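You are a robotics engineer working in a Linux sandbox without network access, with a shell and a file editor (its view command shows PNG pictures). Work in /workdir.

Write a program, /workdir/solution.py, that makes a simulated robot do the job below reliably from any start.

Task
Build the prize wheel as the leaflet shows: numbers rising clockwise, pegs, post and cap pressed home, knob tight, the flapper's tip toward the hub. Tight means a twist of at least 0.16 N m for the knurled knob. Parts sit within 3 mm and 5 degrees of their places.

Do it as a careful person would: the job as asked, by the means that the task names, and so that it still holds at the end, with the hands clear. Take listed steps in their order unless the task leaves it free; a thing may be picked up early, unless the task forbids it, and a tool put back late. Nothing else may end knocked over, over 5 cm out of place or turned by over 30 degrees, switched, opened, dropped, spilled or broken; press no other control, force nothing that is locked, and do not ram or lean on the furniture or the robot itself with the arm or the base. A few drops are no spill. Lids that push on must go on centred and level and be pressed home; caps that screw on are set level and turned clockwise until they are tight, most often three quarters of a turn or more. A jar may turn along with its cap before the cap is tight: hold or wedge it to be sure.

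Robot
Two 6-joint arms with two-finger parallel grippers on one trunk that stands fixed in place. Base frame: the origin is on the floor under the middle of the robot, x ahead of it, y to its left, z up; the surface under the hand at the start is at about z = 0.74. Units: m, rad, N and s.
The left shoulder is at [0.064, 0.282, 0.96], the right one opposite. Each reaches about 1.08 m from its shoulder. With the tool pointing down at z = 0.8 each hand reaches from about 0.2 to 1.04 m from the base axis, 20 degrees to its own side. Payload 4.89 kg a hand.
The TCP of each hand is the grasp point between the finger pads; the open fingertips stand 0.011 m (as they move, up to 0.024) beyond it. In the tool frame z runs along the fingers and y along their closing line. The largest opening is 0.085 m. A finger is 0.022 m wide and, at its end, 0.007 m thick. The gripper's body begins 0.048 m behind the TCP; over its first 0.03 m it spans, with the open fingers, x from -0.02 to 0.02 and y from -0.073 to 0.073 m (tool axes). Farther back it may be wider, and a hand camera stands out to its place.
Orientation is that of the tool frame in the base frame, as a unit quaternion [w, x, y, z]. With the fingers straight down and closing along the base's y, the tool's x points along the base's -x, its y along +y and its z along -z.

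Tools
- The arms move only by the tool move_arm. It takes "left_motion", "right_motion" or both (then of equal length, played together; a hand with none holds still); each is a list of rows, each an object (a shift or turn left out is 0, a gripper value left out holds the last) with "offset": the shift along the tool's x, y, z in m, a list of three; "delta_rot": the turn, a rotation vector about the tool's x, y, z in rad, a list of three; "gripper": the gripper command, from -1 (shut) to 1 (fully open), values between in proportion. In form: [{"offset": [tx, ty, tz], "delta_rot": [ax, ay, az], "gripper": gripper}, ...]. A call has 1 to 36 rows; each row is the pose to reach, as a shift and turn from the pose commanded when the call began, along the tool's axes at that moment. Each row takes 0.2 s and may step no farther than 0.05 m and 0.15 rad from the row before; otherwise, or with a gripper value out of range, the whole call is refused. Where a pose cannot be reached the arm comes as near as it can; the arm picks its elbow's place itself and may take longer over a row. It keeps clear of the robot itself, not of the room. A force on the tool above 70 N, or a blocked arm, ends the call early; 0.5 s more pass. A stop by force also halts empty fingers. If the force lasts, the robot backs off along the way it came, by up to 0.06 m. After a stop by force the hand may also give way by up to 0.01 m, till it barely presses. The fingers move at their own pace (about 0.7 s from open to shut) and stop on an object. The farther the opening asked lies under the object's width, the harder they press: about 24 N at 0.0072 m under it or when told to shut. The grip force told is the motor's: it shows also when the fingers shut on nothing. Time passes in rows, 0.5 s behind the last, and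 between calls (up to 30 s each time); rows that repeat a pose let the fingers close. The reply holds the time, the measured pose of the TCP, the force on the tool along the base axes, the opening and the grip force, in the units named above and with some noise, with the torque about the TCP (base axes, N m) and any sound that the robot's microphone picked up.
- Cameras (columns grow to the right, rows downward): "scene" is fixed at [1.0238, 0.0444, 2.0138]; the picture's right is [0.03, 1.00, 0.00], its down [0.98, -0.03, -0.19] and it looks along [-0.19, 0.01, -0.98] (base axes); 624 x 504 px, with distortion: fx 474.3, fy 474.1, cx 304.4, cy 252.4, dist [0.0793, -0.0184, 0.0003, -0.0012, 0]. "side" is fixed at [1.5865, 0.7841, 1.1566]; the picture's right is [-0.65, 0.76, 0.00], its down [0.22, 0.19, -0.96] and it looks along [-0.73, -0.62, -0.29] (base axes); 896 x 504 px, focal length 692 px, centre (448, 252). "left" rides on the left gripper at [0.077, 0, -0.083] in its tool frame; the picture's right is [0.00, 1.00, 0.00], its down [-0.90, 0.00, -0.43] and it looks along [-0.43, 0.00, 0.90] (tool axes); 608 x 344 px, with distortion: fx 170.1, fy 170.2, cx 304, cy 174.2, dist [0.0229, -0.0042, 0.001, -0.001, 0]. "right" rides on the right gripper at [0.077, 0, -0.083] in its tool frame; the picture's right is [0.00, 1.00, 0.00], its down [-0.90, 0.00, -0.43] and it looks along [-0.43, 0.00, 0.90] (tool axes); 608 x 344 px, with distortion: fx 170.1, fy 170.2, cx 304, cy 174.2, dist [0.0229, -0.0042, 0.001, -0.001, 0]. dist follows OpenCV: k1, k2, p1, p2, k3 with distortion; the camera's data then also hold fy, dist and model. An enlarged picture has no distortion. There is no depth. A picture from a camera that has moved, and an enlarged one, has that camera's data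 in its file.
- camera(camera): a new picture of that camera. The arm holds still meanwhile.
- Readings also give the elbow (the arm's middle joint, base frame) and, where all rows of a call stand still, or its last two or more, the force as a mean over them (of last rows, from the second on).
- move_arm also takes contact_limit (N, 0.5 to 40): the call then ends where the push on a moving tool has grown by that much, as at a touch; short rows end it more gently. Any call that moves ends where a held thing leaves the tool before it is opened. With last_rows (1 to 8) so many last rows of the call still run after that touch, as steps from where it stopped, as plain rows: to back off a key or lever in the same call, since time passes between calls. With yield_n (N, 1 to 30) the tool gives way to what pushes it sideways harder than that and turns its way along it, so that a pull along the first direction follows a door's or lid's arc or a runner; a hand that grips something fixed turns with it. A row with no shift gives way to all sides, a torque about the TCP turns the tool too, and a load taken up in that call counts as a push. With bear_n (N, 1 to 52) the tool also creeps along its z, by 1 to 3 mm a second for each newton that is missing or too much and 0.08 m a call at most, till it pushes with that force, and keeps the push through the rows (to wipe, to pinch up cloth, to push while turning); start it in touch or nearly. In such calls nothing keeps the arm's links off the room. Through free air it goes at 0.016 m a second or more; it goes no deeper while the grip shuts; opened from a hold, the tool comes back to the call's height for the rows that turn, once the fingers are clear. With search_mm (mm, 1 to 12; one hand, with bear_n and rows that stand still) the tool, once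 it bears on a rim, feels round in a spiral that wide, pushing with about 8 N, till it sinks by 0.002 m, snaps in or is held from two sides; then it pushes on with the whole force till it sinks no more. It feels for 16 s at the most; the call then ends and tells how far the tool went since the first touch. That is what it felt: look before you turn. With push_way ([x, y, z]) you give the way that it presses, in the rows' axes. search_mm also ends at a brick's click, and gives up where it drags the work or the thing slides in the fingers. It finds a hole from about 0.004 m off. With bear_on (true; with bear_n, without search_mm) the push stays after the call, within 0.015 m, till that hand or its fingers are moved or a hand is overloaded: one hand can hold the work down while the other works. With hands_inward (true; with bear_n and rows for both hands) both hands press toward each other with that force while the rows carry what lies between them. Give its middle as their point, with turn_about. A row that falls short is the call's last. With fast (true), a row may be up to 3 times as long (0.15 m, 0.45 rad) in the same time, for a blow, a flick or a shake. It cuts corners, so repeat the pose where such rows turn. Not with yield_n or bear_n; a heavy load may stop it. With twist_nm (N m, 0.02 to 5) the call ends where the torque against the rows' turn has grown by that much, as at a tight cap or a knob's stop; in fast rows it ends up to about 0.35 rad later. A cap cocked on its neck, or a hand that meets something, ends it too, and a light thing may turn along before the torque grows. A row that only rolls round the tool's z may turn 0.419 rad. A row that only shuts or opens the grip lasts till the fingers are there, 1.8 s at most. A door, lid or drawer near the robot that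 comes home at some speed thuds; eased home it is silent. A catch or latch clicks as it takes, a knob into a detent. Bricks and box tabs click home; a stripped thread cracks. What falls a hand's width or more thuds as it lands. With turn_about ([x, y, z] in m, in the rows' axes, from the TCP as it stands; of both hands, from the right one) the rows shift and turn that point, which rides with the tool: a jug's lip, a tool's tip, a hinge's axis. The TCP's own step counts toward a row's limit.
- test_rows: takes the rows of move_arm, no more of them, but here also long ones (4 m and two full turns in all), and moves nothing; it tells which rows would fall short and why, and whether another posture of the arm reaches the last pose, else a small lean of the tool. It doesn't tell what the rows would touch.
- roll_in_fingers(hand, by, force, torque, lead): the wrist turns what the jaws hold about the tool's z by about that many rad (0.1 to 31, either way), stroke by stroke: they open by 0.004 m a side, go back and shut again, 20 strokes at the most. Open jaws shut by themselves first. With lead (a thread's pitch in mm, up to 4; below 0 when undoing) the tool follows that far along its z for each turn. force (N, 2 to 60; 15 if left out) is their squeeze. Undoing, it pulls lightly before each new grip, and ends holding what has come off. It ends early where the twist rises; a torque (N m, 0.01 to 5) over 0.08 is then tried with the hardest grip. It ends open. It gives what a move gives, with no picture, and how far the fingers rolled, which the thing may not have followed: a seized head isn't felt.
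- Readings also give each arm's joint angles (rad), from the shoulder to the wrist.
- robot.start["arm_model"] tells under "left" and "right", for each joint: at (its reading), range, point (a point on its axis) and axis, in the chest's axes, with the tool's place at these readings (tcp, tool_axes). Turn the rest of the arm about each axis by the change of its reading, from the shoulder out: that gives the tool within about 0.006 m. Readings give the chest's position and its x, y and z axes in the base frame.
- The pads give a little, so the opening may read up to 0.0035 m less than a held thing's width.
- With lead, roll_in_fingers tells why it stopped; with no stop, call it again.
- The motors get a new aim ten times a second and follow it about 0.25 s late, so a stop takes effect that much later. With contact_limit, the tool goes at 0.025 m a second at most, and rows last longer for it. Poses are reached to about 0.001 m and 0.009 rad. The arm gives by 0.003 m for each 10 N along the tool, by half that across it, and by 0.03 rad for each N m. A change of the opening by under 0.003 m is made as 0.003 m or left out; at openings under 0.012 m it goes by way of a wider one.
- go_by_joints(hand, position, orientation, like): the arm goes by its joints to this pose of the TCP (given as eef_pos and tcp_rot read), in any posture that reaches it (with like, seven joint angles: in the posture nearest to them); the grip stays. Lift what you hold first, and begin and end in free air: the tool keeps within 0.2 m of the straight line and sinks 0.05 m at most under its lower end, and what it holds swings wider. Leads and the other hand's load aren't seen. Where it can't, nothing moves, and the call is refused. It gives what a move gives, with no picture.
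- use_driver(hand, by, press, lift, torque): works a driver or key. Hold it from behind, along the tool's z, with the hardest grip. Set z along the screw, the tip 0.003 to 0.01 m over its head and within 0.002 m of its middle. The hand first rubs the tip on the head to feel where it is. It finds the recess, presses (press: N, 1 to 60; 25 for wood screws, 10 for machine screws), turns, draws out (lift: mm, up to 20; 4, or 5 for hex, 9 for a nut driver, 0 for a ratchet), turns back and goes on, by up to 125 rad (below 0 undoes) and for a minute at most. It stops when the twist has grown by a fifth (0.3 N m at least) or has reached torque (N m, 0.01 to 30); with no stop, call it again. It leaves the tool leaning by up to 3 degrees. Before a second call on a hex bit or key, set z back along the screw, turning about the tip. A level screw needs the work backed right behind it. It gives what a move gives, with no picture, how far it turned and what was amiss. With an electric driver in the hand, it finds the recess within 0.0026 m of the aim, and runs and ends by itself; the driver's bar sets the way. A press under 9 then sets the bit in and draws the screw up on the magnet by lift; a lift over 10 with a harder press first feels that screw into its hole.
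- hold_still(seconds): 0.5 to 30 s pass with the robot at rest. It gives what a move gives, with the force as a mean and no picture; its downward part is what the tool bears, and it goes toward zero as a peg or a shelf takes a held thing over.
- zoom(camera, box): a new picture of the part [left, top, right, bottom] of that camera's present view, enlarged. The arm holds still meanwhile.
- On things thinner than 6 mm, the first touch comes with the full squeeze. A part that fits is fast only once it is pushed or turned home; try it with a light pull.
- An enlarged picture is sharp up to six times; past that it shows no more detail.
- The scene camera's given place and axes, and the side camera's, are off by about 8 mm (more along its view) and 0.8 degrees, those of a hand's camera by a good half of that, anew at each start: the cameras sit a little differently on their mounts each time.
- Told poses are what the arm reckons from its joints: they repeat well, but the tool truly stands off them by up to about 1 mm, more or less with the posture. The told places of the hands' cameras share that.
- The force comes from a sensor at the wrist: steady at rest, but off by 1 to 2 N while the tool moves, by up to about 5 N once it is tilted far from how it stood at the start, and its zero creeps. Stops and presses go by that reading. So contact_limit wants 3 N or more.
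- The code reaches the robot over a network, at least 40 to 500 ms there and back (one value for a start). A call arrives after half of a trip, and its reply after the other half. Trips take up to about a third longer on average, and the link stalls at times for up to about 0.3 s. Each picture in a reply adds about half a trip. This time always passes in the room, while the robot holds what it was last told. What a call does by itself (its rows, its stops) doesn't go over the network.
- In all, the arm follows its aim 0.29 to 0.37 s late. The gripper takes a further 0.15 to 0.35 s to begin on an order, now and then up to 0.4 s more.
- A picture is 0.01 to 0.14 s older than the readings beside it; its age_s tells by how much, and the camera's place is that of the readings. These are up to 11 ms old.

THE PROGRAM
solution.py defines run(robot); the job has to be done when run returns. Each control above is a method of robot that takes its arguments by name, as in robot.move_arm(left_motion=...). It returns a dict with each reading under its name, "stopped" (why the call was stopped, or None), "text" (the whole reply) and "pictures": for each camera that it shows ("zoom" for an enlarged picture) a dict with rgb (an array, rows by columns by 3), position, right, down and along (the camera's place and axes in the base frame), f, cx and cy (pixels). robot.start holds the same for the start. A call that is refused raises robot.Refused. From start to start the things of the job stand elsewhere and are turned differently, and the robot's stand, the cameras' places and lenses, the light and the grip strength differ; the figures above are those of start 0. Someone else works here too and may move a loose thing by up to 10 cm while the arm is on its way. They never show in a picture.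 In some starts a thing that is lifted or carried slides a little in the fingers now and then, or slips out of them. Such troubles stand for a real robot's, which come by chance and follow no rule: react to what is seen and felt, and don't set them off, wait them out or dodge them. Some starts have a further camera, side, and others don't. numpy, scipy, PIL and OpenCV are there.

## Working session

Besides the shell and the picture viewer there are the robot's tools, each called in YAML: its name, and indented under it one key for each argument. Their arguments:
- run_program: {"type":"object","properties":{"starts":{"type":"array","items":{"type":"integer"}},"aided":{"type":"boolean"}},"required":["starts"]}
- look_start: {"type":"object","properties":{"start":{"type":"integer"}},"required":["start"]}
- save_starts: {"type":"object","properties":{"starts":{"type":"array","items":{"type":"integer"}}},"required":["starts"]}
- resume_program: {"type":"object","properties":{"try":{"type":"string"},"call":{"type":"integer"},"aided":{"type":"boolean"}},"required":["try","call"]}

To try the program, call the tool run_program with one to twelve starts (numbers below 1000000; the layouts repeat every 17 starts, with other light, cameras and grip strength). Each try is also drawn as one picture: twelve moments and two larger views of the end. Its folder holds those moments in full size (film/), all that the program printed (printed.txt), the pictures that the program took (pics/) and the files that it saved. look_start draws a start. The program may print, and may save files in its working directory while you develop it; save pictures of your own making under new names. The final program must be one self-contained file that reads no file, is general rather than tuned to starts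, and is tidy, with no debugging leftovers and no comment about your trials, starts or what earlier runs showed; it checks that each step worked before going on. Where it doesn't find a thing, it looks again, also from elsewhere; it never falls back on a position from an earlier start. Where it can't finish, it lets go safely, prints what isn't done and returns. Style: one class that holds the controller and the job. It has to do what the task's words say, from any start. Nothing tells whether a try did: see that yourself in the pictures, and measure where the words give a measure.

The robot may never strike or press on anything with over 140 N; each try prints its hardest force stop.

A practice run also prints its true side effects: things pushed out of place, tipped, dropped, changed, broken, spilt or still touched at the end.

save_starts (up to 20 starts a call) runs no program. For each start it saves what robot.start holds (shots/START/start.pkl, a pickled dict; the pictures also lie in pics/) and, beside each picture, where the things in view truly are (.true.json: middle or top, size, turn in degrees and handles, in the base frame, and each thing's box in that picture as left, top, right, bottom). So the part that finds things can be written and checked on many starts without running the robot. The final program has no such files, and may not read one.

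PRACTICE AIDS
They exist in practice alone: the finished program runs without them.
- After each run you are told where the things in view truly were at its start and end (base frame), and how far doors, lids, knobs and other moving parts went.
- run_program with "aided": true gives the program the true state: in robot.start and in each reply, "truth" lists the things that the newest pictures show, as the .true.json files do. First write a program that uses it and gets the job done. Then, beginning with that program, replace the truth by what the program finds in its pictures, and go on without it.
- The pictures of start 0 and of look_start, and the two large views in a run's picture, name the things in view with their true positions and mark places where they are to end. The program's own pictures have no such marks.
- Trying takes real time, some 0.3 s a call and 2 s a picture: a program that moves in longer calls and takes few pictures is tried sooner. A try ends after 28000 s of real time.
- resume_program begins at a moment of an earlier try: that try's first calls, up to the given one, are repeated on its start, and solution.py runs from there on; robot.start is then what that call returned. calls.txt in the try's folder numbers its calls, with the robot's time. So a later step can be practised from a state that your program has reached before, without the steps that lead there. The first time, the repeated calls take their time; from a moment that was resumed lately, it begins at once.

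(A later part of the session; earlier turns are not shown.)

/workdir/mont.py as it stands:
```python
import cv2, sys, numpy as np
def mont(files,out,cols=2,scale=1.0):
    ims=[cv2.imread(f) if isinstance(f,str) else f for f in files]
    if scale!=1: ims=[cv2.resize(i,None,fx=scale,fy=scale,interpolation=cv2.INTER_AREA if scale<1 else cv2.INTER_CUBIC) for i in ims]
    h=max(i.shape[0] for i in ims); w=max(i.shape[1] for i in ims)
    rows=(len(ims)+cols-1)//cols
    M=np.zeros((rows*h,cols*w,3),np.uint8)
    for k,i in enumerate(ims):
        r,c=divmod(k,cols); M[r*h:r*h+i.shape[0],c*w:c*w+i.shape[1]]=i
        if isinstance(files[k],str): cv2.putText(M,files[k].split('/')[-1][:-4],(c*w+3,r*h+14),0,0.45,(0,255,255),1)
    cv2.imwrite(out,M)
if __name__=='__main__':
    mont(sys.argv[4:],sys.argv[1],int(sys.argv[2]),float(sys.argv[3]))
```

```bash
cd /workdir && cat src/i_job.py
```

```text
    # ------------------------------------------------------------ handling

    def opening(self, hand, tool, width, solids):
        """The widest useful opening around a part for which the fingers have room."""
        for spare in np.array([20, 14, 10, 8]) * MM:
            if self.room(hand, tool[None], hand_spheres(width + spare), solids).min() > 2.5 * MM:
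                return width + spare
        return width + 6 * MM

    @staticmethod
    def alike(name, T, like):
        """Of the poses that are all the same as T for a round part, the one nearest to like."""
        return T @ turn(z=heading(inverse(T) @ like)) if KINDS[name].turns == 1 or name in PEGS else T

    def lift(self, hand, height=HOVER):
        self.relax(hand)
        self.go(hand, shift(z=height) @ self.tool(hand), pace=0.5)

    def descend(self, hand, tool, width, name):
        """Brings the open fingers down around a thing."""
        over = max(s.corners[:, 2].max() for s in self.things[name].solids) - tool[2, 3] + fingertip(width)
        self.go(hand, shift(z=max(over, 10 * MM) + 6 * MM) @ tool, width)
        self.slide(hand, tool, contact_limit=6)
        self.note("at grasp", twist_between(tool, self.tool(hand)) / MM, self.force(hand))
        if self.tool(hand)[2, 3] > tool[2, 3] + 2.5 * MM:
            raise Trouble(f"the fingers met something at the {name}")
        self.relax(hand)

    def take(self, move):
        """Looks at a part from above, grips it and lifts it. Returns False if it lies otherwise than planned."""
        hand, name, hold, sort = move.hand, move.name, move.hold, self.things[move.name].sort
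        self.travel(hand, shift(z=HOVER + sort.rest[2, 3]) @ move.part @ hold.tool, hold.span + 20 * MM)
        self.measure(hand, name)
        part = self.alike(name, self.things[name].T, move.part)
        tool, solids = part @ hold.tool, self.solids([name])
        if norm(twist_between(move.part, part)[3:]) > 0.5 or np.isinf(self.effort(hand, tool[None], hold.span + 6 * MM, solids)):
            return False
        self.descend(hand, tool, self.opening(hand, tool, hold.span, solids), name)
        if hold.rough:  # the pads' corners have to be right down on the table
            self.slide(hand, shift(z=-4 * MM) @ tool, contact_limit=3)
            self.relax(hand)
        self.grip(hand, 0)
        self.note("grip", self.width(hand), hold.width, self.force(hand))
        if not hold.width - 4 * MM < self.width(hand) < hold.span + 2 * MM:
            self.ghosts.append(part[:3, 3])
            raise Trouble(f"the fingers missed the {name}")
        grip = inverse(self.tool(hand)) @ tool @ inverse(hold.square)
        grip[1, 3] = inverse(hold.square)[1, 3]
        self.held = Record(hand=hand, name=name, grip=grip, width=hold.width, sort=sort, origin=part)
        if self.fitted("wheel"):
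            self.draw_out(hand)
        self.lift(hand)
        return True

    def draw_out(self, hand):
        """Draws the held part out from under the wheel, if it reaches under its rim."""
        points = carry(self.tool(hand), self.load_spheres()[:, :3]) - self.things["wheel"].T[:3, 3]
        depth = KINDS["wheel"].radius + 3 * MM - norm(points[points[:, 2] < 0, :2]).min(initial=1)
        if depth > 0:
            self.lift(hand, 5 * MM)
            self.go(hand, shift(*1.2 * depth * unit(points.mean(0)[:2])) @ self.tool(hand), pace=0.5)

    def let_go(self):
        """Opens the fingers and lifts them off."""
        hand, name = self.held.hand, self.held.name
        self.relax(hand)
        self.held = None
        self.grip(hand, self.opening(hand, self.tool(hand), self.width(hand) + 1.5 * MM, self.solids([name])))
        self.lift(hand)

    def height_over(self, place):
        return self.things[self.held.name].T[2, 3] - place[2, 3]

    def set_down(self, place):
        """Lays the held part on a free place of the table."""
        hand, name, planned = self.held.hand, self.held.name, place @ inverse(self.held.grip)
        self.travel(hand, shift(z=25 * MM) @ planned)
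        self.slide(hand, shift(z=-6 * MM) @ planned, contact_limit=4)
        self.note("laid", name, self.height_over(place) / MM)
        self.let_go()
        self.set_thing(name, place)

    def lay_aside(self):
        """Lays the held part down wherever the hand can do so best. The post stands nowhere but in its rack."""
        hand, name, sort = self.held.hand, self.held.name, self.held.sort
        places = self.held.origin[None] if sort is KINDS["post"] else \
            np.vstack([shift(*spot, TABLE) @ spins(12) @ sort.rest for spot in self.free_spots(name)])
        costs = self.effort(hand, places @ inverse(self.held.grip), self.held.width + 8 * MM, self.solids([name]))
        self.set_down(places[costs.argmin()])

    def bear(self, hand, force, tools=None, **options):
        """Bears straight down with a force, in one place or along a way."""
        self.move(hand, tools or [self.tool(hand)] * 6, bear_n=force, push_way=(-self.tool(hand)[2, :3]).tolist(), **options)

    def drag(self, move):
        """Pulls a part over the table with the shut fingertips."""
        hand, name, before = move.hand, move.name, self.middle(move.name)
        self.travel(hand, shift(z=HOVER) @ move.tool, OPEN / 2)
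        self.measure(hand, name)
        tool = shift(*self.middle(name) - before) @ move.tool
        self.go(hand, shift(z=CLOSE) @ tool, 0)
        if not self.slide(hand, shift(z=-5 * MM) @ tool, contact_limit=4):
            raise Trouble(f"the fingertips missed the {name}")
        self.bear(hand, 4)
        self.bear(hand, 4, list(self.line(self.tool(hand), move.step @ self.tool(hand))[::2]))
        self.set_thing(name, move.step @ self.things[name].T)
        self.lift(hand)
        self.survey()

    def slide_leaflet(self, move):
        """Pinches the leaflet's top edge and slides it over the table."""
        hand, before = move.hand, self.things["leaflet"].T
        self.travel(hand, move.tool @ shift(z=-HOVER), PINCH.span)
        try:
            if self.slide(hand, move.tool, contact_limit=4):
                raise Trouble("the fingers met something at the leaflet")
            self.grip(hand, 0)
            self.note("pinched", self.width(hand), self.force(hand))
            if abs(self.width(hand) - PINCH.width) > 1.3 * MM:
                raise Trouble("the fingers missed the leaflet")
            if self.leaflet_place is None:
                self.leaflet_place = before
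            if self.slide(hand, shift(*move.step) @ move.tool, contact_limit=8):
                raise Trouble("the leaflet doesn't slide freely")
        finally:
            if self.width(hand) < PINCH.span / 2:
                self.set_thing("leaflet", shift(*(self.tool(hand) - move.tool)[:2, 3]) @ before)
            self.relax(hand)
            self.grip(hand, PINCH.span)
            self.go(hand, self.tool(hand) @ shift(z=-HOVER), pace=0.5)
        self.survey()

    def slide_base(self, move):
        """Grips the axle, or the hub on it, and slides the base over the table."""
        hand, before = move.hand, self.things["base"].T
        self.travel(hand, shift(z=70 * MM) @ move.tool, move.width)
        self.measure_work(hand)
        tool = shift(*(self.things["base"].T - before)[:2, 3]) @ move.tool
        self.descend(hand, tool, move.width, "base")
        self.grip(hand, 0)
        for _ in range(14):  # by short strokes, since the hand lags under the base's friction
            if norm((self.tool(hand) - tool)[:2, 3]) < norm(move.step) and norm(self.force(hand)) < 45:
                self.slide(hand, shift(*5 * MM * unit(move.step)) @ self.tool(hand), contact_limit=38)
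        self.note("slid", twist_between(tool, self.tool(hand)) / MM, self.force(hand))
        self.relax(hand)
        step = (self.tool(hand) - tool)[:3, 3] * (1, 1, 0)
        self.base_shift += step
        self.set_thing("base", shift(*step) @ self.things["base"].T)
        self.grip(hand, move.width)
        self.lift(hand, 70 * MM)
        self.measure_seat(hand, "post")
        if norm(step) < norm(move.step) / 2:
            raise Trouble("the base doesn't slide")
        self.survey()

    def goal_for(self, place, planned):
        """The tool's pose that brings the held part to a place, near to the planned pose of the tool."""
        return self.alike(self.held.name, place, planned @ self.held.grip) @ inverse(self.held.grip)

    def rocked(self, name, place):
        """A peg's place as it leans when the wheel rocks under the push on its rim."""
        if name not in PEGS:
            return place
        axis = np.cross(UP, unit((place - self.things["wheel"].T)[:3, 3]))
        return nudged(place @ shift(z=10 * MM), np.r_[0, 0, 0, axis * 2 * DEG]) @ shift(z=-10 * MM)

    def lower(self, way, place):
        """Lowers the held part till it meets something. Returns whether it has gone into the place.
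        A peg's depth only tells that under a steady push, which takes up the wheel's rocking."""
        hand, name = self.held.hand, self.held.name
        self.follow(hand, way, contact_limit=5)
        self.note("down", name, self.height_over(place) / MM, self.force(hand), twist_between(way[-1], self.tool(hand)) / MM)
        if name in PEGS and self.height_over(place) > FITTINGS[name].within:
            self.bear(hand, 7, [self.tool(hand)] * 10)
            self.note("borne", name, self.height_over(place) / MM, self.force(hand))
        return -6.5 * MM < self.height_over(place) < FITTINGS[name].within

    def insert(self, place, planned, search):
        """Brings the held part into a place, with a last look at it just before it can meet a rim.
        Returns whether it went in."""
        hand, name, fitting = self.held.hand, self.held.name, FITTINGS[self.held.name]
        self.slide(hand, shift(z=fitting.entry + 8 * MM) @ self.goal_for(place, planned), contact_limit=5)
        self.measure_load()
        goal = self.goal_for(place, planned)
        if not self.possible(hand, goal, self.held.width, self.solids([name])):
            raise Trouble(f"the {name} has slid too far in the fingers")
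        over, end = shift(z=fitting.entry + 5 * MM) @ goal, shift(z=fitting.lowest) @ goal
        if self.lower([*self.line(self.tool(hand), over), *self.line(over, end)], place):
            return True
        if not search or self.height_over(place) < 0:
            return False
        self.bear(hand, 8, search_mm=4)
        self.note("searched", name, self.height_over(place) / MM, self.force(hand), twist_between(goal, self.tool(hand)) / MM)
        self.relax(hand)
        end = shift(z=min(fitting.lowest - self.height_over(place), 0)) @ self.tool(hand)
        return self.lower(self.line(self.tool(hand), end), place)

    def fit(self, move):
        """Brings the held part into its seat, lets it go and checks it there."""
        hand, name, host = move.hand, move.name, SEATS[move.name][0]
        eye = (move.seat @ move.hold.tool @ self.mount[hand])[2, 3] - move.seat[2, 3]
        above = shift(z=max(FITTINGS[name].entry + 30 * MM, 75 * MM - eye))
        self.focus = name
        self.home.discard(name)
        for attempt in range(3):
            self.travel(hand, above @ self.things[host].T @ move.seat @ move.hold.tool)
            self.measure_seat(hand, name)
            place = self.things[host].T @ move.seat
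            if self.insert(self.rocked(name, place), place @ move.hold.tool, attempt > 0):
                self.let_go()
                seat = self.alike(name, move.seat, np.eye(4))
                self.set_thing(name, self.things[host].T @ seat, seat)
                self.inspect(hand, name)
                return
            self.lift(hand, above[2, 3] - self.height_over(place))
        raise Trouble(f"the {name} doesn't go into its seat")

    def handiest(self, name, tools, width, angles=(0,)):
        """Of the tool's poses in a fitted thing's frame, the one that serves best while the thing, or the
        wheel that carries it, turns by the angles. Returns the effort, the hand and the pose."""
        T = self.things[name].T
        axle = self.things["wheel"].T if name in PEGS else T
        ways = np.array([axle @ turn(z=angle) @ inverse(axle) @ T for angle in angles])[:, None] @ tools
        options = []
        for hand in HANDS:
            joints = self.joints_for(hand, ways)
            costs = self.effort(hand, ways.reshape(-1, 4, 4), width, self.solids([name, *PEGS])).reshape(len(ways), -1).max(0)
            costs += 0.1 * np.abs(joints[0] - self.joints_for(hand, self.tool(hand))).sum(1)
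            costs[(np.abs(np.diff(joints[..., 5], axis=0)) > 1).any(0)] = np.inf
            options.append((costs.min(), hand, tools[costs.argmin()]))
        return min(options, key=lambda option: option[0])

    def reach_for(self, name, tools, width, angles=(0,)):
        """Brings the handier hand over a fitted thing. Returns it and its best pose in the thing's frame."""
        cost, hand, tool = self.handiest(name, tools, width, angles)
        if np.isinf(cost):
            raise Trouble(f"no hand can get at the {name}")
        above = shift(z=40 * MM) @ self.things[name].T @ tool
        self.travel(hand, above, width)
        self.inspect(hand, name)
        self.travel(hand, above, width)
        return hand, tool

    def spin(self, name, angle):
        """Turns the wheel on its axle or the flapper on its pin."""
        handle = HANDLES[name if name == "flapper" else "peg" if self.fitted("cover") else "hub"]
        shares, width = np.linspace(0, 1, int(abs(angle) / (8 * DEG)) + 2), handle.width + 8 * MM
        goal = self.things[name].T @ turn(z=angle)
        hand, tool = self.reach_for(name, handle.tools, width, angle * shares)
        start = self.things[name].T
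        angle += wrap(heading(inverse(start) @ goal) - angle)
        self.descend(hand, start @ tool, width, name)
        self.grip(hand, handle.width - 3 * MM)
        self.follow(hand, [start @ turn(z=angle * share) @ tool for share in shares], pace=0.7)
        self.note("turned", self.force(hand), self.reading[hand + "_ft_torque"])
        self.grip(hand, width)
        self.move_thing(name, start @ turn(z=angle))
        self.lift(hand)
        self.inspect(hand, name)

    def tighten(self):
        """Screws the knob down till it is tight."""
        handle = HANDLES["knob"]
        hand, tool = self.reach_for("knob", handle.tools, handle.width + 8 * MM, span(0.9, 0.45))
        tool = self.things["knob"].T @ tool
        self.slide(hand, shift(z=28 * MM) @ tool)
        for _ in range(6):
            joints = np.linspace(self.joints_for(hand, self.tool(hand)), self.joints_for(hand, tool), 30)
            self.follow(hand, self.arm_at(hand, joints)[0], contact_limit=6)
            reply = self.call("roll_in_fingers", hand=hand, by=17, lead=THREAD_LEAD, torque=TIGHT, force=30)
            self.note("rolled", twist_between(tool, self.tool(hand)) / MM, self.force(hand))
            if "rose to the torque" in str(reply["stopped"]):
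                self.lift(hand)
                return
        raise Trouble("the knob doesn't get tight")

    def press(self, hand, name, tool, pushes):
        """Sets the shut fingertips on a part and pushes ever harder. It is home once it snaps, or if it ends
        low enough under them. Returns whether it was so before they let up."""
        self.focus = name
        self.go(hand, shift(z=14 * MM) @ tool)
        if not self.slide(hand, shift(z=-10 * MM) @ tool, contact_limit=5):
            self.forget(name)
            raise Trouble(f"the fingertips missed the {name}")
        self.note("touched", name, twist_between(tool, self.tool(hand)) / MM, self.force(hand))
        for force, reach in pushes:
            self.move(hand, [shift(*self.force(hand) * GIVE * (1, 1, 0)) @ self.tool(hand)])
            strokes = [shift(*reach * at) @ self.tool(hand) for at in WIGGLE if reach]
            self.bear(hand, force, [self.tool(hand)] * 3 + strokes + [self.tool(hand)] * 3)
            self.note("pressed", name, force, name in self.home, twist_between(tool, self.tool(hand)) / MM, self.force(hand))
            if name in self.home:
                break
        if self.tool(hand)[2, 3] - tool[2, 3] < FITTINGS[name].home:
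            self.home.add(name)
        in_time = name in self.home
        self.lift(hand, 40 * MM)
        return in_time

    def secure(self, name):
        """Presses or screws a part home."""
        tops = ROUND @ shift(z=KINDS[name].corners[:, 2].max()) @ DOWN @ shift(z=-fingertip(0))
        if name == "knob":
            self.tighten()
        elif name in PEGS and self.handiest(name, tops, 0)[0] > 2 * TURN_COST:
            angles = np.array([-90, -60, -30, 30, 60, 90]) * DEG
            self.spin("wheel", min(angles, key=lambda angle: self.handiest(name, tops, 0, [angle])[0] + 0.1 * abs(angle)))
        hand, tool = self.reach_for(name, tops, 0)
        tool = self.things[name].T @ tool
        if not self.press(hand, name, tool, [(6, 0)] if name == "knob" else PUSHES) and name in self.home:
            self.press(hand, name, tool, PUSHES[1:])
        self.inspect(hand, name)
        if name not in self.home:
            raise Trouble(f"the {name} doesn't go home")

    # ------------------------------------------------------------ the job

    def decide(self, names):
        """The next move for one of some alike parts. Those that seem out of reach get a closer look."""
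        seen = [name for name in names if name in self.things]
        if not seen:
            raise Trouble(f"the {names[0]} isn't to be seen")
        move = self.choose(seen)
        for name in seen:
            hand = (not move or move.name not in SEATS) and self.look_down(self.middle(name), 0.12)
            if hand:
                self.measure(hand, name)
                move = self.choose(seen)
        if not move:
            raise Trouble(f"no hand can take the {seen[0]}")
        return move

    def carry_out(self, move):
        self.note("plan", move)
        if move.name == "leaflet":
            self.slide_leaflet(move)
        elif move.name == "base":
            self.slide_base(move)
        elif hasattr(move, "step"):
            self.drag(move)
        elif getattr(move, "turn", 0):
            self.spin("wheel", move.turn)
        elif not self.take(move):
            return
        elif hasattr(move, "place"):
            self.set_down(move.place)
        else:
            self.fit(move)

    def turn_due(self, name):
        """How far the wheel has to turn for its blue segment to face the post, or the flapper for its tip
        to face the hub."""
        T, goal = (self.things[SEGMENTS[4]].T, 0) if name == "wheel" else (self.things[name].T, np.pi)
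        return wrap(goal - heading(inverse(self.things["base"].T) @ T))

    def flapper_askew(self):
        return self.fitted("flapper") and bool(abs(self.turn_due("flapper")) > 2.5 * DEG)

    def undone(self):
        return [name for name in sum(STEPS, [])
                if not self.fitted(name) or not (FITTINGS[name].home is None or name in self.home)]

    def due(self):
        """The parts that the leaflet's first open step still asks for."""
        return next(filter(None, ([name for name in names if name in self.undone()] for names in STEPS)), [])

    def strays(self):
        """The parts that have fallen onto the base or the wheel."""
        work = [self.things[name].T[:2, 3] for name in ("base", "wheel") if name in self.things]
        return [name for name in SEATS if self.perched(name) and norm(self.middle(name)[:2] - work).min() < 0.14]

    def next_move(self):
        """Does the next thing of the leaflet's first open step, but first clears the work of fallen parts
        and sees that the leaflet gets back."""
        if self.table is None:
            self.get_bearings()
        strays = self.strays()
        if self.due() == ["cover"] and not strays:
            self.review(SEGMENTS)
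        due, errand = self.due(), self.decide(strays) if strays else self.leaflet_aside() and self.plan_return()
        loose = [name for name in due if not self.fitted(name)]
        if errand:
            self.carry_out(errand)
        elif self.flapper_askew():
            self.spin("flapper", self.turn_due("flapper"))
        elif loose in (["cover"], ["flapper"]) and abs(self.turn_due("wheel")) > 5 * DEG:
            self.spin("wheel", np.clip(self.turn_due("wheel"), -120 * DEG, 120 * DEG))
        elif loose:
            self.carry_out(self.decide(loose))
        elif due:
            self.secure(due[0])
        else:
            raise Trouble("the leaflet can't be put back")
        if due and not self.due():
            self.review(["flapper"])

    def left_to_do(self):
        return self.undone() + ["aiming the flapper"] * self.flapper_askew() + ["putting the leaflet back"] * self.leaflet_aside()

    def clear_hands(self):
        """Gets the hands empty and away from all things."""
        for hand in HANDS:
            if self.tool(hand)[2, 3] < TABLE + 0.14:
                if not self.held and self.reading[hand + "_finger_force"] > 2:
                    self.grip(hand, self.width(hand) + 8 * MM)
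                self.relax(hand)
                self.go(hand, self.arm_at(hand, self.column(hand, self.tool(hand), TABLE + 0.15))[0], pace=0.5)
        if self.held:
            self.lay_aside()
        self.park()

    def build(self):
        """Works through the leaflet. After a setback it clears the hands and takes stock."""
        self.rise()
        troubled, moves, fewest = False, 0, np.inf
        while self.left_to_do() and self.doubt < MOST_SETBACKS and moves < MOST_MOVES:
            try:
                if troubled:
                    self.clear_hands()
                    if self.table is not None:
                        self.survey()
                troubled, moves = False, moves + 1
                self.checkpoint()
                self.next_move()
            except SETBACKS as trouble:
                print(f"Setback: {trouble}.")
                troubled, self.doubt = True, self.doubt + 1
            left = len(self.undone()) + sum(not self.fitted(name) for name in SEATS)
            if left < fewest:
                self.doubt, self.ghosts, moves, fewest = 0, [], 0, left
        try:
            self.clear_hands()
        except SETBACKS as trouble:
            print(f"The hands aren't clear: {trouble}.")
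        print(f"Not done: {', '.join(self.left_to_do())}." if self.left_to_do() else "The prize wheel is built.")


def run(robot):
    WheelBuilder(robot).build()
```

```bash
cd /workdir && P=runs/058_start267/pics && python3 mont.py view/m.png 4 0.62 $P/628_zoom.png $P/629_zoom.png $P/632_zoom.png $P/639_zoom.png $P/640_zoom.png $P/642_zoom.png $P/645_zoom.png $P/646_zoom.png $P/648_zoom.png $P/651_zoom.png $P/652_zoom.png $P/654_zoom.png && cat src/z_dev.py && sed -n 260,400p src/h_eye.py
```

```text
# ======== development hooks (not part of the final program)
import base64, pickle, time, traceback, zlib
np.set_printoptions(precision=2, suppress=True, linewidth=200)
STATE = None
STOP = None


class Dev(WheelBuilder):
    calls = 0
    shots = 0
    truth = {}

    def call(self, control, **arguments):
        self.calls += 1
        reply = super().call(control, **arguments)
        if reply.get("stopped"):
            print("   stop:", str(reply["stopped"])[:110])
        if reply.get("heard"):
            print("[%d] heard" % self.calls, reply["heard"], self.focus)
        if reply.get("truth"):
            self.truth = reply["truth"]
        return reply

    def rise(self):
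        if not STATE:
            super().rise()

    def note(self, *args):
        out, T = [], None
        for a in args:
            if isinstance(a, np.ndarray) and a.shape == (4, 4):
                T = a
                out.append("(%.1f %.1f %.1f h%.1f t%.1f)" % (*(a[:3, 3] * 1000 - (0, 0, 740)), heading(a) / DEG, np.arccos(min(a[2, 2], 1)) / DEG))
            elif isinstance(a, Record) and hasattr(a, "rgb"):
                im = np.clip(np.maximum(a.rgb, 0) ** (1 / GAMMA) * 255 - 14, 0, 255).astype(np.uint8)[:, :, ::-1].copy()
                for p in self.seen_edges(a, KINDS[args[1]].body, T)[1]:
                    cv2.circle(im, (int(p[0] * 16), int(p[1] * 16)), 10, (255, 0, 255), -1, cv2.LINE_AA, 4)
                self.shots += 1
                tag = "v%03d_%s_%s" % (self.shots, args[0], args[1].replace(" ", ""))
                cv2.imwrite(tag + ".jpg", im)
                keep = {**vars(a), "rgb": a.rgb.astype(np.float16)}
                pickle.dump((keep, args[1], T, {n: (t.T, t.seat) for n, t in self.things.items()}, self.held and vars(self.held), {h: self.tool(h) for h in HANDS}), open(tag + ".pkl", "wb"))
                out.append("v%03d" % self.shots)
            elif isinstance(a, Record) and hasattr(a, "lane"):
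                out.append("%s %s SHOVE %s cost %.1f" % (a.name, a.hand, a.step[:2], a.cost))
            elif isinstance(a, Record) and hasattr(a, "step"):
                out.append("%s %s DRAG %s cost %.1f" % (a.name, a.hand, a.step[:2, 3], a.cost))
            elif isinstance(a, Record):
                out.append("%s %s %s tilt %d w%.0f cost %.1f turn %d %s" % (a.name, a.hand, "rough" * a.hold.rough, round(a.hold.tilt / DEG), a.hold.width / MM, a.cost, round(getattr(a, "turn", 0) / DEG), a.place[:2, 3] if hasattr(a, "place") else ""))
            elif isinstance(a, float):
                out.append("%.4g" % a)
            elif isinstance(a, np.ndarray) and args[0] in ('calibrate', 'adjust') and a.shape == (3,):
                out.append(str(a * 1000))
            else:
                out.append(str(a))
        if args[0] != "find":
            print("[%d %.0fs]" % (self.calls, self.reading["time"]), *out)

    def checkpoint(self):
        keep = {k: v for k, v in vars(self).items() if k not in ("robot", "lens")}
        keep["reading"] = {k: v for k, v in self.reading.items() if k != "pictures"}
        keep["things"] = {n: (t.T, t.seat) for n, t in self.things.items()}
        keep["lens"] = {c: Record(**{**vars(v), "rgb": None}) for c, v in self.lens.items()}
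        pickle.dump(keep, open("state%04d.pkl" % self.calls, "wb"))
        print("== checkpoint", self.calls, "real %.0f" % (time.time() - BEGAN))
        if STOP and self.fitted(STOP):
            raise KeyboardInterrupt


def run(robot):
    global BEGAN
    BEGAN = time.time()
    if STATE:
        job = Dev.__new__(Dev)
        job.leaflet_place, job.base_shift = None, np.zeros(3)
        vars(job).update(pickle.loads(zlib.decompress(base64.b64decode(STATE))))
        job.robot, things, job.things = robot, job.things, {}
        for name, (T, seat) in things.items():
            job.set_thing(name, T, seat)
        job.reading.update(robot.start)
    else:
        job = Dev(robot)
    try:
        job.build()
    except KeyboardInterrupt:
        pass
    except Exception:
        print(traceback.format_exc()[-700:])
    print("real %.0f s, %d calls" % (time.time() - BEGAN, job.calls))
    print("\n" * 1900)
        colours = np.array([COLOURS[KINDS[name if self.fitted(name) else "wheel"].colour][0][1:] for name in SEGMENTS])
        expected = colours[(np.c_[:6] - np.nonzero(shown)[0]) % 6]
        strength = np.clip((hues * expected).sum(-1) / norm(expected) ** 2, 0.3, 1.5)  # glare makes colours pale
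        misses = np.minimum(norm(hues - strength[..., None] * expected), 1).mean(1)
        return int(misses.argmin()) if misses.min() < misses[0] - 0.1 else 0

    def middle(self, name):
        return carry(self.things[name].T, KINDS[name].corners.mean(0))

    def measure(self, hand, name):
        """Measures a loose part and the things next to it."""
        sort, centre = self.things[name].sort, self.middle(name)
        view = self.look(hand, centre, sort.radius + 25 * MM)
        if not self.locate(view, name, 14 * MM):
            self.ghosts.append(self.things[name].T[:3, 3])
            raise Trouble(f"the {name} isn't where it was")
        for other, thing in list(self.things.items()):
            near = gaps(thing.solids, centre[None], np.array([sort.radius]), 1.0)[0] < 25 * MM
            if near and other != name and thing.seat is None and other not in ("base", "leaflet", "post"):
                self.locate(view, other, 7 * MM)

    def measure_work(self, hand):
        """Measures where the base stands and how the wheel is turned on it."""
        base, top = self.things["base"].T, "wheel" if self.fitted("wheel") else "base"
        before, view = self.things[top].T, self.look(hand, carry(base, np.array([20, 0, 30]) * MM), 0.125)
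        if not self.locate(view, top, 8 * MM):
            raise Trouble(f"the {top} isn't where it was")
        T = self.things[top].T
        sight = unit((T - view.pose)[:3, 3])
        farther = (T - before)[:2, 3] @ unit(sight[:2])
        if abs(farther) < 4 * MM:  # a grazing view tells little about small shifts along it
            T = shift(*-farther * max(0.9 - 1.8 * sight[2] ** 2, 0) * unit(sight[:2])) @ T
        off = (T - base)[:2, 3]
        if top == "wheel" and norm(off) > WHEEL_PLAY:
            self.set_thing("base", shift(*off - WHEEL_PLAY * unit(off)) @ base)
        self.move_thing(top, T)
        if self.fitted(SEGMENTS[0]) and abs(heading(inverse(before) @ T)) > 20 * DEG:
            raise Trouble("the wheel has turned by itself")

    def measure_seat(self, hand, name):
        """Measures the place that a part goes to. The held wheel hides its own."""
        if name != "wheel":
            self.measure_work(hand)
        if name in MAST:
            base, arm, riders = self.things["base"].T, shift(SOCKET * MM), MAST[:MAST.index(name)]
            body = joined(BASE, *[moved(KINDS[rider].body, inverse(base) @ self.things[rider].T) for rider in riders])
            view = self.look(hand, carry(base @ arm, (40 if riders else 15) * MM * UP), 40 * MM)
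            view.screens = self.solids(["base", *riders])
            T, support = self.match(view, body, base, 4 * MM, 0.1)
            self.note("socket", "base", support, T, view, (T @ arm - base @ arm)[:3, 3] / MM)
            if support > 0.55:
                socket = (T @ arm)[:3, 3]
                self.set_thing("base", shift(*socket) @ turn(z=np.arctan2(*(socket - base[:3, 3])[1::-1])) @ inverse(arm))

    def fit_load(self, view, tool):
        """The held part's pose. It may have slid or swung between the pads since it was last seen."""
        body, T = KINDS[self.held.name].body, tool @ self.held.grip
        axes, pivot = tool[:3, :3].T, carry(tool, np.array([0, 0, fingertip(self.held.width) - 5 * MM]))
        moves = np.block([[axes, 0 * axes], [np.cross(axes, T[:3, 3] - pivot), axes]])
        blur = max(0.6 * MM * view.f / norm(pivot - view.pose[:3, 3]), 1.5)
        if self.held.name == "flapper":  # it is held by its round boss
            T = self.sweep(view, body, T, np.outer(span(0.4, 0.02), np.r_[0, 0, 0, T[:3, 2]]), 2 * blur)[0]
        fits = [(doubt, *self.refine([view], body, guess, moves * freedom)) for doubt, twists, freedom in SLIPS
                for guess in self.sweep(view, body, T, twists @ moves, blur)]
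        vague = min(20 * MM / KINDS[self.held.name].radius, 1)  # a small part shows less of how it leans
        return max(fits, key=lambda fit: fit[2] - vague * fit[0] - 15 * norm((fit[1] - T)[:3, 3]))[1:]

    def measure_load(self):
        """Measures how the held part sits in the fingers."""
        hand, name = self.held.hand, self.held.name
        tool = self.tool(hand)
        view = self.look(hand, self.middle(name), 0.7 * KINDS[name].radius + 14 * MM)
        T, support = self.fit_load(view, tool)
        self.note("load", name, support, T, view, twist_between(self.held.grip, inverse(tool) @ T) / MM)
        if support < 0.6:
            raise Trouble(f"the {name} doesn't sit in the fingers as it should")
        self.held.grip = inverse(tool) @ T
        self.set_thing(name, T)

    def sighted(self, hand, name, least):
        """Looks whether a part lies at its seat. A segment that lies awry there counts as loose again."""
        sort, T = KINDS[name], self.things[name].T
        view = self.look(hand, self.middle(name), sort.radius + 14 * MM)
        view.screens = self.solids([name])
        if name == "flapper":
            found, support = self.match(view, sort.body, T, 2 * MM, np.pi, 2)
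        elif FITTINGS[name].home is None:
            found, support = self.match(view, sort.body, T, 6 * MM, 0.1 * (name in SEGMENTS))
        else:
            aside = span(2 * MM, 1 * MM)
            shifts = grid(aside, aside, np.arange(0, FITTINGS[name].entry, 0.5 * MM), [0], [0], [0])
            freedom = np.diag([1 * MM] * 3 + [0.03, 0.03, 0])
            found, support = self.best_fit(view, sort.body, [self.refine([view], sort.body, guess, freedom, (8, 6, 4, 3, 2))
                                                             for guess in self.sweep(view, sort.body, T, shifts, 3.0)])
        off = twist_between(T, found)
        self.note("inspect", name, support, found, view, twist_between(np.eye(4), inverse(T) @ found) / MM)
        if support <= least or (name in SEGMENTS and self.bare(view, found)):
            return False
        if name == "flapper":
            self.move_thing(name, T @ turn(z=off[5]))
        elif name in SEGMENTS and (norm(off[:2]) > 2 * MM or abs(off[5]) > 2.5 * DEG):
            self.set_thing(name, found)
        return True

    def review(self, names):
        """Takes a clear look at fitted parts. Those that aren't there count as missing."""
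        hand = self.look_down(np.mean([self.middle(name) for name in names], 0), 0.12)
        if hand:
            self.measure_work(hand)
        for name in names:
            if not hand or not self.sighted(hand, name, 0.5):
                self.forget(name)

    def inspect(self, hand, name):
        """Makes sure that a part that was let go is at its seat."""
        self.measure_work(hand)
        if name != "wheel" and not self.sighted(hand, name, 0.6):
            self.review([name])
        if name not in self.things:
            raise Trouble(f"the {name} isn't in its seat")
```

View /workdir/view/m.png

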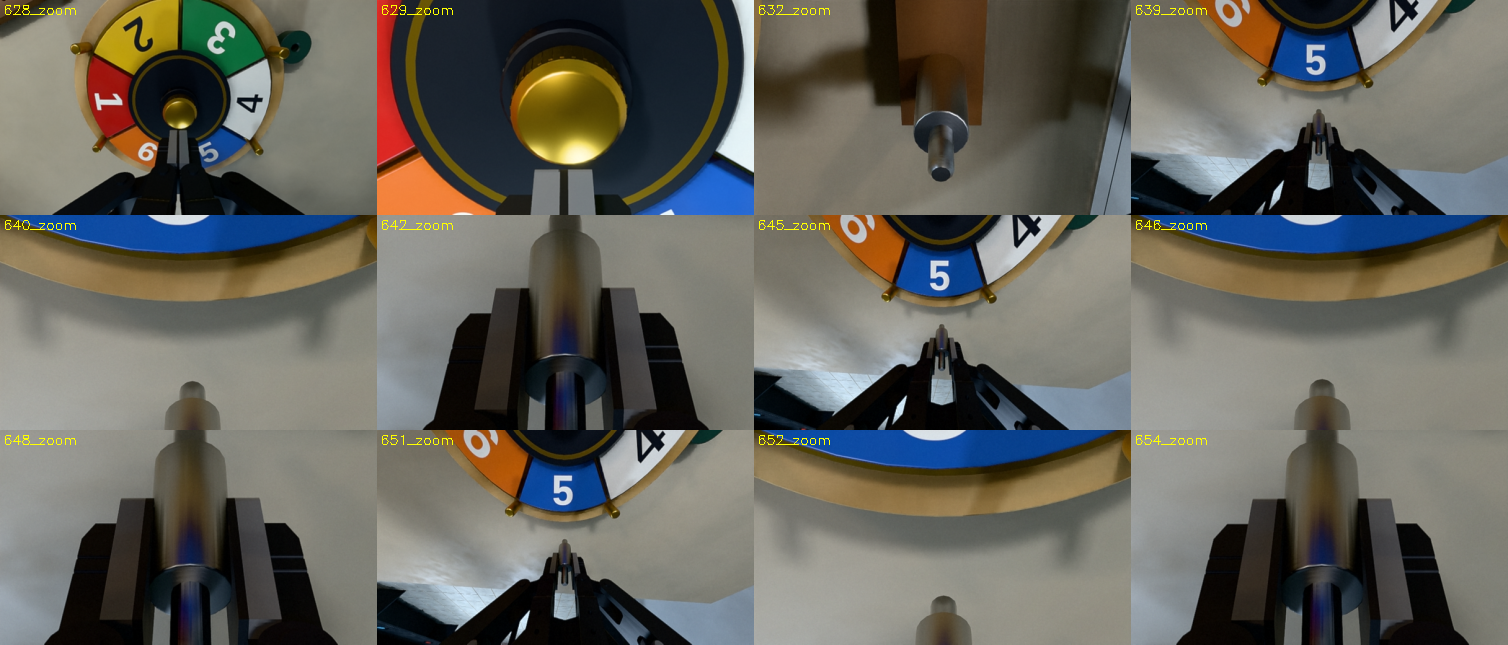

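```bash
cd /workdir && sed -n 1,258p src/h_eye.py
```

```text
    # ------------------------------------------------------------ looking

    def snap(self, camera, box=None):
        reply = self.call("zoom", camera=camera, box=[float(b) for b in box]) if box else self.call("camera", camera=camera)
        view = self.view_of(reply["pictures"]["zoom" if box else camera])
        view.pose, view.handheld = view.told @ self.trim[camera], camera in HANDS
        for hand in HANDS:
            view.arms += placed(fingers(self.width(hand)) if hand == camera else HAND, self.tool(hand))
        return view

    def look(self, camera, centre, radius):
        """An enlarged view of what lies within a radius of a point."""
        lens = self.lens[camera]
        lens.pose = (self.tool(camera) @ self.mount[camera] if camera in HANDS else lens.told) @ self.trim[camera]
        around = self.project(lens, centre + radius * bevels(1))
        share = np.clip((np.ptp(around, axis=0) / lens.size).max(), 1 / 6, 1)
        corner = np.clip((around.min(0) + around.max(0) - share * lens.size) / 2, 0, (1 - share) * lens.size)
        return self.snap(camera, [*corner, *(corner + share * lens.size)])

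    def overview(self, camera):
        """A camera's whole view and enlarged parts of it."""
        size = self.lens[camera].size
        return [self.snap(camera)] + [self.snap(camera, [*corner * size, *(corner + 0.4) * size])
                                      for corner in grid((0, 0.3, 0.6), (0, 0.3, 0.6))]

    def adjust(self, camera, views, found, spread):
        """Trims a camera so that all its views show the base at one pose. found: where each shows it now."""
        start, trim, amounts = self.things["base"].T, self.trim[camera], np.zeros(12)
        for reach in (30, 6, 4, 3, 2, 2):
            T, fits = nudged(start, (amounts * spread)[:6]), []
            for view, guess in zip(views, found or [T] * len(views)):
                rows, miss, weight = self.edge_rows(view, BASE, guess, 3 if found else reach)
                axes, lever = view.pose[:3, :3], guess[:3, 3] - view.pose[:3, 3]
                by_camera = -np.c_[rows[:, :3] @ axes, (rows[:, 3:] + np.cross(lever, rows[:, :3])) @ axes]
                fits.append((np.c_[rows, by_camera] * spread, miss + rows @ twist_between(T, guess), weight * 0.3))
            rows, miss, weight = map(np.concatenate, zip(*fits))
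            amounts += self.robust_step(rows, miss, weight, amounts, reach)
            self.trim[camera], found = trim @ nudged(np.eye(4), (amounts * spread)[6:]), None
            for view in views:
                view.pose = view.told @ self.trim[camera]
        self.set_thing("base", nudged(start, (amounts * spread)[:6]))
        support = np.mean((weight > 0) & (np.abs(miss) < 1.5)) if len(miss) else 0
        self.note("adjust", camera, support, twist_between(np.eye(4), self.trim[camera]) / MM, self.things["base"].T[:3, 3])
        if support < 0.4:
            raise Trouble(f"the {camera} camera doesn't show the base clearly")

    def vantages(self, hand, centre, distance, room):
        """Roomy poses of the tool from which its camera sees a point, the easiest first."""
        tools = np.array([shift(*centre) @ turn(z=yaw) @ DOWN @ turn(x=side) @ turn(y=tilt) @ shift(-0.03, 0, -distance)
                          for yaw, side, tilt in grid(np.arange(0, 360, 20), (-15, 0, 15), (-25, -12, 0, 15)) * DEG])
        joints = self.joints_for(hand, tools)
        free = self.room(hand, tools, hand_spheres(OPEN), self.solids(), 2 * room).min(1) > room
        cost = np.abs(joints[:, 5]) + np.abs(joints[:, 3:5] - (0, np.pi / 2)).sum(1)
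        able = np.flatnonzero(free & self.in_range(joints) & (joints[:, 2] > 0.4) & (np.abs(joints[:, 5]) < 2))
        return tools[able[cost[able].argsort()]]

    def calibrate(self, hand):
        """Finds how the hand's camera truly sits, from unlike views of the base."""
        tools = self.vantages(hand, self.things["base"].T[:3, 3] + 20 * MM * UP, 0.16, 40 * MM)
        if not len(tools):
            raise Trouble(f"the {hand} hand can't look at the base")
        chosen = [0]
        for _ in range(3):
            chosen.append(np.min([norm(rotvec(inverse(tools[k]) @ tools) * (2, 2, 1)) for k in chosen], 0).argmax())
        views, found = [], []
        for k in sorted(chosen, key=lambda k: self.joints_for(hand, tools[k])[5]):
            self.travel(hand, tools[k], OPEN)
            T = self.things["base"].T
            view = self.look(hand, carry(T, np.array([25, 0, 20]) * MM), 0.13)
            view.screens = self.solids(["base"])
            T = self.match(view, BASE, T, 15 * MM if views else 45 * MM, 0.1, 12)[0]
            T, support = self.refine([view], BASE, T, np.diag([8 * MM] * 3 + [0.02] * 3), (8, 6, 4, 3, 2))
            self.note("calibrate", hand, support, T[:3, 3])
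            if support > 0.4:
                views.append(view)
                found.append(T)
                self.set_thing("base", shift(*T[:2, 3], TABLE) @ turn(z=heading(T)))
        if len(views) < 3:
            raise Trouble(f"the {hand} camera doesn't find the base")
        self.adjust(hand, views, found, np.array([0.02, 0.02, 0, 0, 0, 0.1] + [5 * MM] * 3 + [0.01] * 3))

    def get_bearings(self):
        """Charts the table and brings all cameras into agreement about the base."""
        self.trim = dict.fromkeys(self.lens, np.eye(4))
        self.park()
        self.chart_things(self.overview("scene"), list(KINDS))
        for hand in HANDS:
            if "base" not in self.things:
                self.chart_things(self.overview(hand), self.missing(KINDS))
        if "base" not in self.things:
            raise Trouble("the base isn't to be seen")
        seen = self.things["base"].T
        for hand in HANDS:
            self.calibrate(hand)
        self.park()
        close = self.look("scene", carry(seen, np.array([25, 0, 20]) * MM), 0.13)
        close.screens = self.solids(["base"])
        seen = self.match(close, BASE, seen, 25 * MM, 0.1, 12)[0]
        seen = self.refine([close], BASE, seen, np.diag([0.01, 0.01, 0.03, 0, 0, 0.05]), (8, 6, 4, 3, 2))[0]
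        self.adjust("scene", [close], [seen], np.array([0] * 6 + [8 * MM, 8 * MM, 25 * MM] + [0.015] * 3))
        self.table = self.chart_things(self.overview("scene"), [name for name in KINDS if name != "base"]).limits
        self.seek()

    def missing(self, names):
        return [name for name in names if name not in self.things]

    def survey(self):
        """Finds the work and all loose parts anew. Pegs are sought atop things only as a last resort,
        since the wheel's own brass passes for them."""
        self.park()
        self.find_work()
        if "leaflet" in self.things:
            self.find_leaflet()
        views, before = self.overview("scene"), {name: self.things[name].T for name in self.loose()}
        self.chart_things(views, [name for name in ("rack", *SEATS) if not self.fitted(name)], self.ghosts)
        for name, T in before.items():
            self.look_back([other for other in self.missing(SEATS) if KINDS[other] is KINDS[name]], T)
        self.seek()
        self.chart_things(views, [name for name in self.missing(SEATS) if name not in PEGS], self.ghosts, atop=True)
        if all(name not in self.things or self.fitted(name) for name in self.due()):
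            self.chart_things(views, self.missing(self.due())[:1], self.ghosts, lenience=0.45, atop=self.doubt % 2 == 0)

    def find_work(self):
        """Follows the base, with all that is on it, if it has been pushed away, and sees how the wheel is turned."""
        top = "wheel" if self.fitted("wheel") else "base"
        T = self.things[top].T
        view = self.look("scene", T[:3, 3], 0.24)
        view.screens = self.solids([top])
        found, support = self.match(view, KINDS[top].body, T, 0.11, steps=25)
        self.note("work", top, support, found)
        if support > 0.5 and norm((found - T)[:2, 3]) > 5 * MM:
            self.set_thing("base", shift(*(found - T)[:2, 3]) @ self.things["base"].T)
            view.screens = self.solids(["base"])
            self.set_thing("base", self.match(view, BASE, self.things["base"].T, 3 * MM, np.pi)[0])
        if support > 0.5 and top == "wheel":
            self.move_thing(top, self.alike(top, self.things[top].T, self.wheel_turn(view, found)))

    def find_leaflet(self):
        """Measures the leaflet anew. It counts as moved only if it fits clearly better elsewhere."""
        before, view = self.things["leaflet"].T, self.look("scene", self.middle("leaflet"), 0.3)
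        view.screens = self.solids(["leaflet"])
        fits = [self.match(view, LEAFLET, before, slide * MM, 3 * DEG, tries=4) for slide in (15, 50, 110)]
        T, support = max(fits, key=lambda fit: fit[1] - min(3 * norm((fit[0] - before)[:3, 3]), 0.06))
        self.note("locate", "leaflet", support, T, view)
        if support > 0.55:
            self.set_thing("leaflet", T)

    def look_down(self, centre, distance):
        """Brings the handier hand's camera over a point. Returns the hand, or None if none gets there."""
        for hand in sorted(HANDS, key=lambda hand: norm(self.tool(hand)[:3, 3] - centre)):
            tools = self.vantages(hand, centre, distance, 25 * MM)
            if len(tools):
                self.travel(hand, tools[self.chance.integers(min(len(tools), 1 + 8 * self.doubt))], OPEN)
                return hand
        return None

    def look_back(self, names, T):
        """Looks with a hand camera whether one of some alike, missing parts still lies where one was last seen."""
        known = [*self.ghosts, *[thing.T[:3, 3] for thing in self.things.values()]]
        hand = names and norm(known - T[:3, 3]).min() > 6 * MM and self.look_down(T[:3, 3], 0.12)
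        if hand:
            self.set_thing(names[0], T)
            if not self.locate(self.look(hand, self.middle(names[0]), KINDS[names[0]].radius + 25 * MM), names[0], 14 * MM):
                self.forget(names[0])

    def seek(self):
        """Looks for missing things with the hand cameras: from afar, from around the base, and in their seats."""
        base = self.things["base"].T
        for spot in (*HANDS, *carry(base, np.c_[polar(0.2, np.arange(4) * 90 * DEG), np.zeros(4)])):
            if self.missing(KINDS):
                self.note("seek", self.missing(KINDS), spot)
                hand = spot if isinstance(spot, str) else self.look_down(spot, 0.2)
                if hand:
                    self.chart_things(self.overview(hand), self.missing(KINDS), self.ghosts)
        for name in self.missing(self.due()):
            host, seats = self.seats(name)
            for seat in seats[::len(ROUND) if len(seats) >= len(ROUND) else 1]:
                hand = name not in self.things and self.look_down((self.things[host].T @ seat)[:3, 3], 0.12)
                if hand:
                    self.measure_seat(hand, name)
                    self.set_thing(name, self.things[host].T @ seat, seat)
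                    if not self.sighted(hand, name, 0.65):
                        self.forget(name)

    def locate(self, view, name, slide):
        """Measures a thing that stands near its recorded pose. Returns whether the view shows it there."""
        thing, body, perched = self.things[name], KINDS[name].body, self.perched(name)
        view.screens = self.solids([name])
        guesses = [(thing.sort, thing.T)]
        if thing.seat is None and (name in PEGS or len(self.sorts(name)) > 1):
            spot = thing.T @ inverse(thing.sort.rest)
            spot[2, 3] = spot[2, 3] if perched else TABLE
            guesses += [(sort, spot @ spin @ sort.rest) for sort in self.sorts(name)
                        for spin in spins(4 if name in PEGS else sort.turns)]
        fits = [self.match(view, body, guess, slide, 0 if sort.turns == 1 or name == "rack" else 2.5 / sort.turns,
                           tries=4 if len(guesses) == 1 else 1) for sort, guess in guesses]
        T, support = self.best_fit(view, body, self.resting_fits(view, name, fits) if perched else fits)
        if name == "wheel":
            T = self.wheel_turn(view, T)
        elif name in FALLEN and self.sort_at(name, T).lying and not perched:
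            T, support = self.best_fit(view, body, [self.match(view, body, guess, 5 * MM, 0.1, 10, tries=4)
                                                    for guess in self.either_way(self.sort_at(name, T), T)])
        if self.doubt and name in self.loose() and name in self.due():  # it may have fallen onto something
            T, support = self.best_fit(view, body, [(T, support), *self.leaning_fits(view, body, T, support + 0.12)])
        self.note("locate", name, support, T, view)
        if support > 0.55:
            self.move_thing(name, T)
        return support > 0.55

    def resting_fits(self, view, name, rough):
        """Fits of a part as it would rest on other things, around the best rough fit of each sort."""
        body, fits = KINDS[name].body, []
        for sort in [KINDS[name], *FALLEN.get(name, ())]:
            alike = [fit for fit in rough if self.sort_at(name, fit[0]) is sort]
            for T in self.either_way(sort, self.best_fit(view, body, alike)[0]) if alike else ():
                fits += [self.match(view, body, self.settled(name, sort, shift(*off) @ T), 4 * MM, 0.1 * (sort.turns > 1))
                         for off in grid(*[span(4 * MM, 4 * MM)] * 2)]
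        return fits

    def leaning_fits(self, view, body, T, least):
        """The fits higher up than T, at any lean, that have more than the least support."""
        freedom, reach = np.diag([5 * MM] * 3 + [0.1, 0.1, 0.05]), (16, 12, 8, 6, 4, 3, 2, 2)
        fits = [self.refine([view], body, self.match(view, body, shift(z=height * MM) @ T, 20 * MM)[0], freedom, reach)
                for height in (3, 8, 13, 18, 24)]
        return [fit for fit in fits if fit[1] > least and fit[0][2, 3] > T[2, 3] + 2.5 * MM]

    def wheel_turn(self, view, T):
        """The wheel's pose, turned so that ribs, segments and holes lie as the view shows them."""
        riders = [name for name in SEGMENTS + PEGS if self.fitted(name)]
        view.screens = self.solids(["wheel", *riders])
        face = joined(RIBS, MOUTHS, *[moved(KINDS[name].body, self.things[name].seat) for name in riders])
        spin = np.diag([0.5 * MM, 0.5 * MM, 0, 0, 0, 0.02])
        for _ in range(2 if len(self.seen_edges(view, face, T)[0]) > 150 else 0):  # a glimpse would mislead
            T = self.sweep(view, face, T, grid(*[[0]] * 5, span(30 * DEG, 0.5 * DEG)), 1.5)[0]
            T = T @ turn(z=self.sectors_off(view, T) * 60 * DEG)
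        T = self.refine([view], face, T, spin, (4, 3, 2))[0]
        disc = shape([WHEEL.edges, MOUTHS.edges], WHEEL.cones, WHEEL.solids + face.solids)
        return self.refine([view], disc, T, spin, (4, 3, 2))[0]

    def segment_hues(self, view, poses):
        """The hues at some spots on top of a segment in each pose, and which of them the view shows."""
        spots = np.array([carry(T, grid((-18, 0, 18), (-18, 18), [11]) * MM) for T in poses])
        pixels = self.project(view, spots)
        shown = (pixels > 0).all(-1) & (pixels < view.size).all(-1)
        shown &= ~hidden(view.arms + view.screens, spots.reshape(-1, 3), view.pose[:3, 3]).reshape(shown.shape)
        return (np.log(self.sample(view.rgb, pixels)) @ TONE_PLANES.T)[shown][:, 1:] / GAMMA, shown

    def bare(self, view, T):
        """Whether the wheel's wood shows at a segment's pose. The ribs around an empty seat have its outline."""
        hues, (middle, spread) = self.segment_hues(view, [T])[0], BARE_WHEEL
        return len(hues) > 0 and norm((np.median(hues, 0) - middle) / spread) < 1

    def sectors_off(self, view, T):
        """By how many sectors the wheel is turned against T, as the segments' colours tell."""
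        if not self.fitted(SEGMENTS[0]):
            return 0
        hues, shown = self.segment_hues(view, T @ spins(6) @ self.things[SEGMENTS[0]].seat)
        if shown.any(1).sum() < 3:
```

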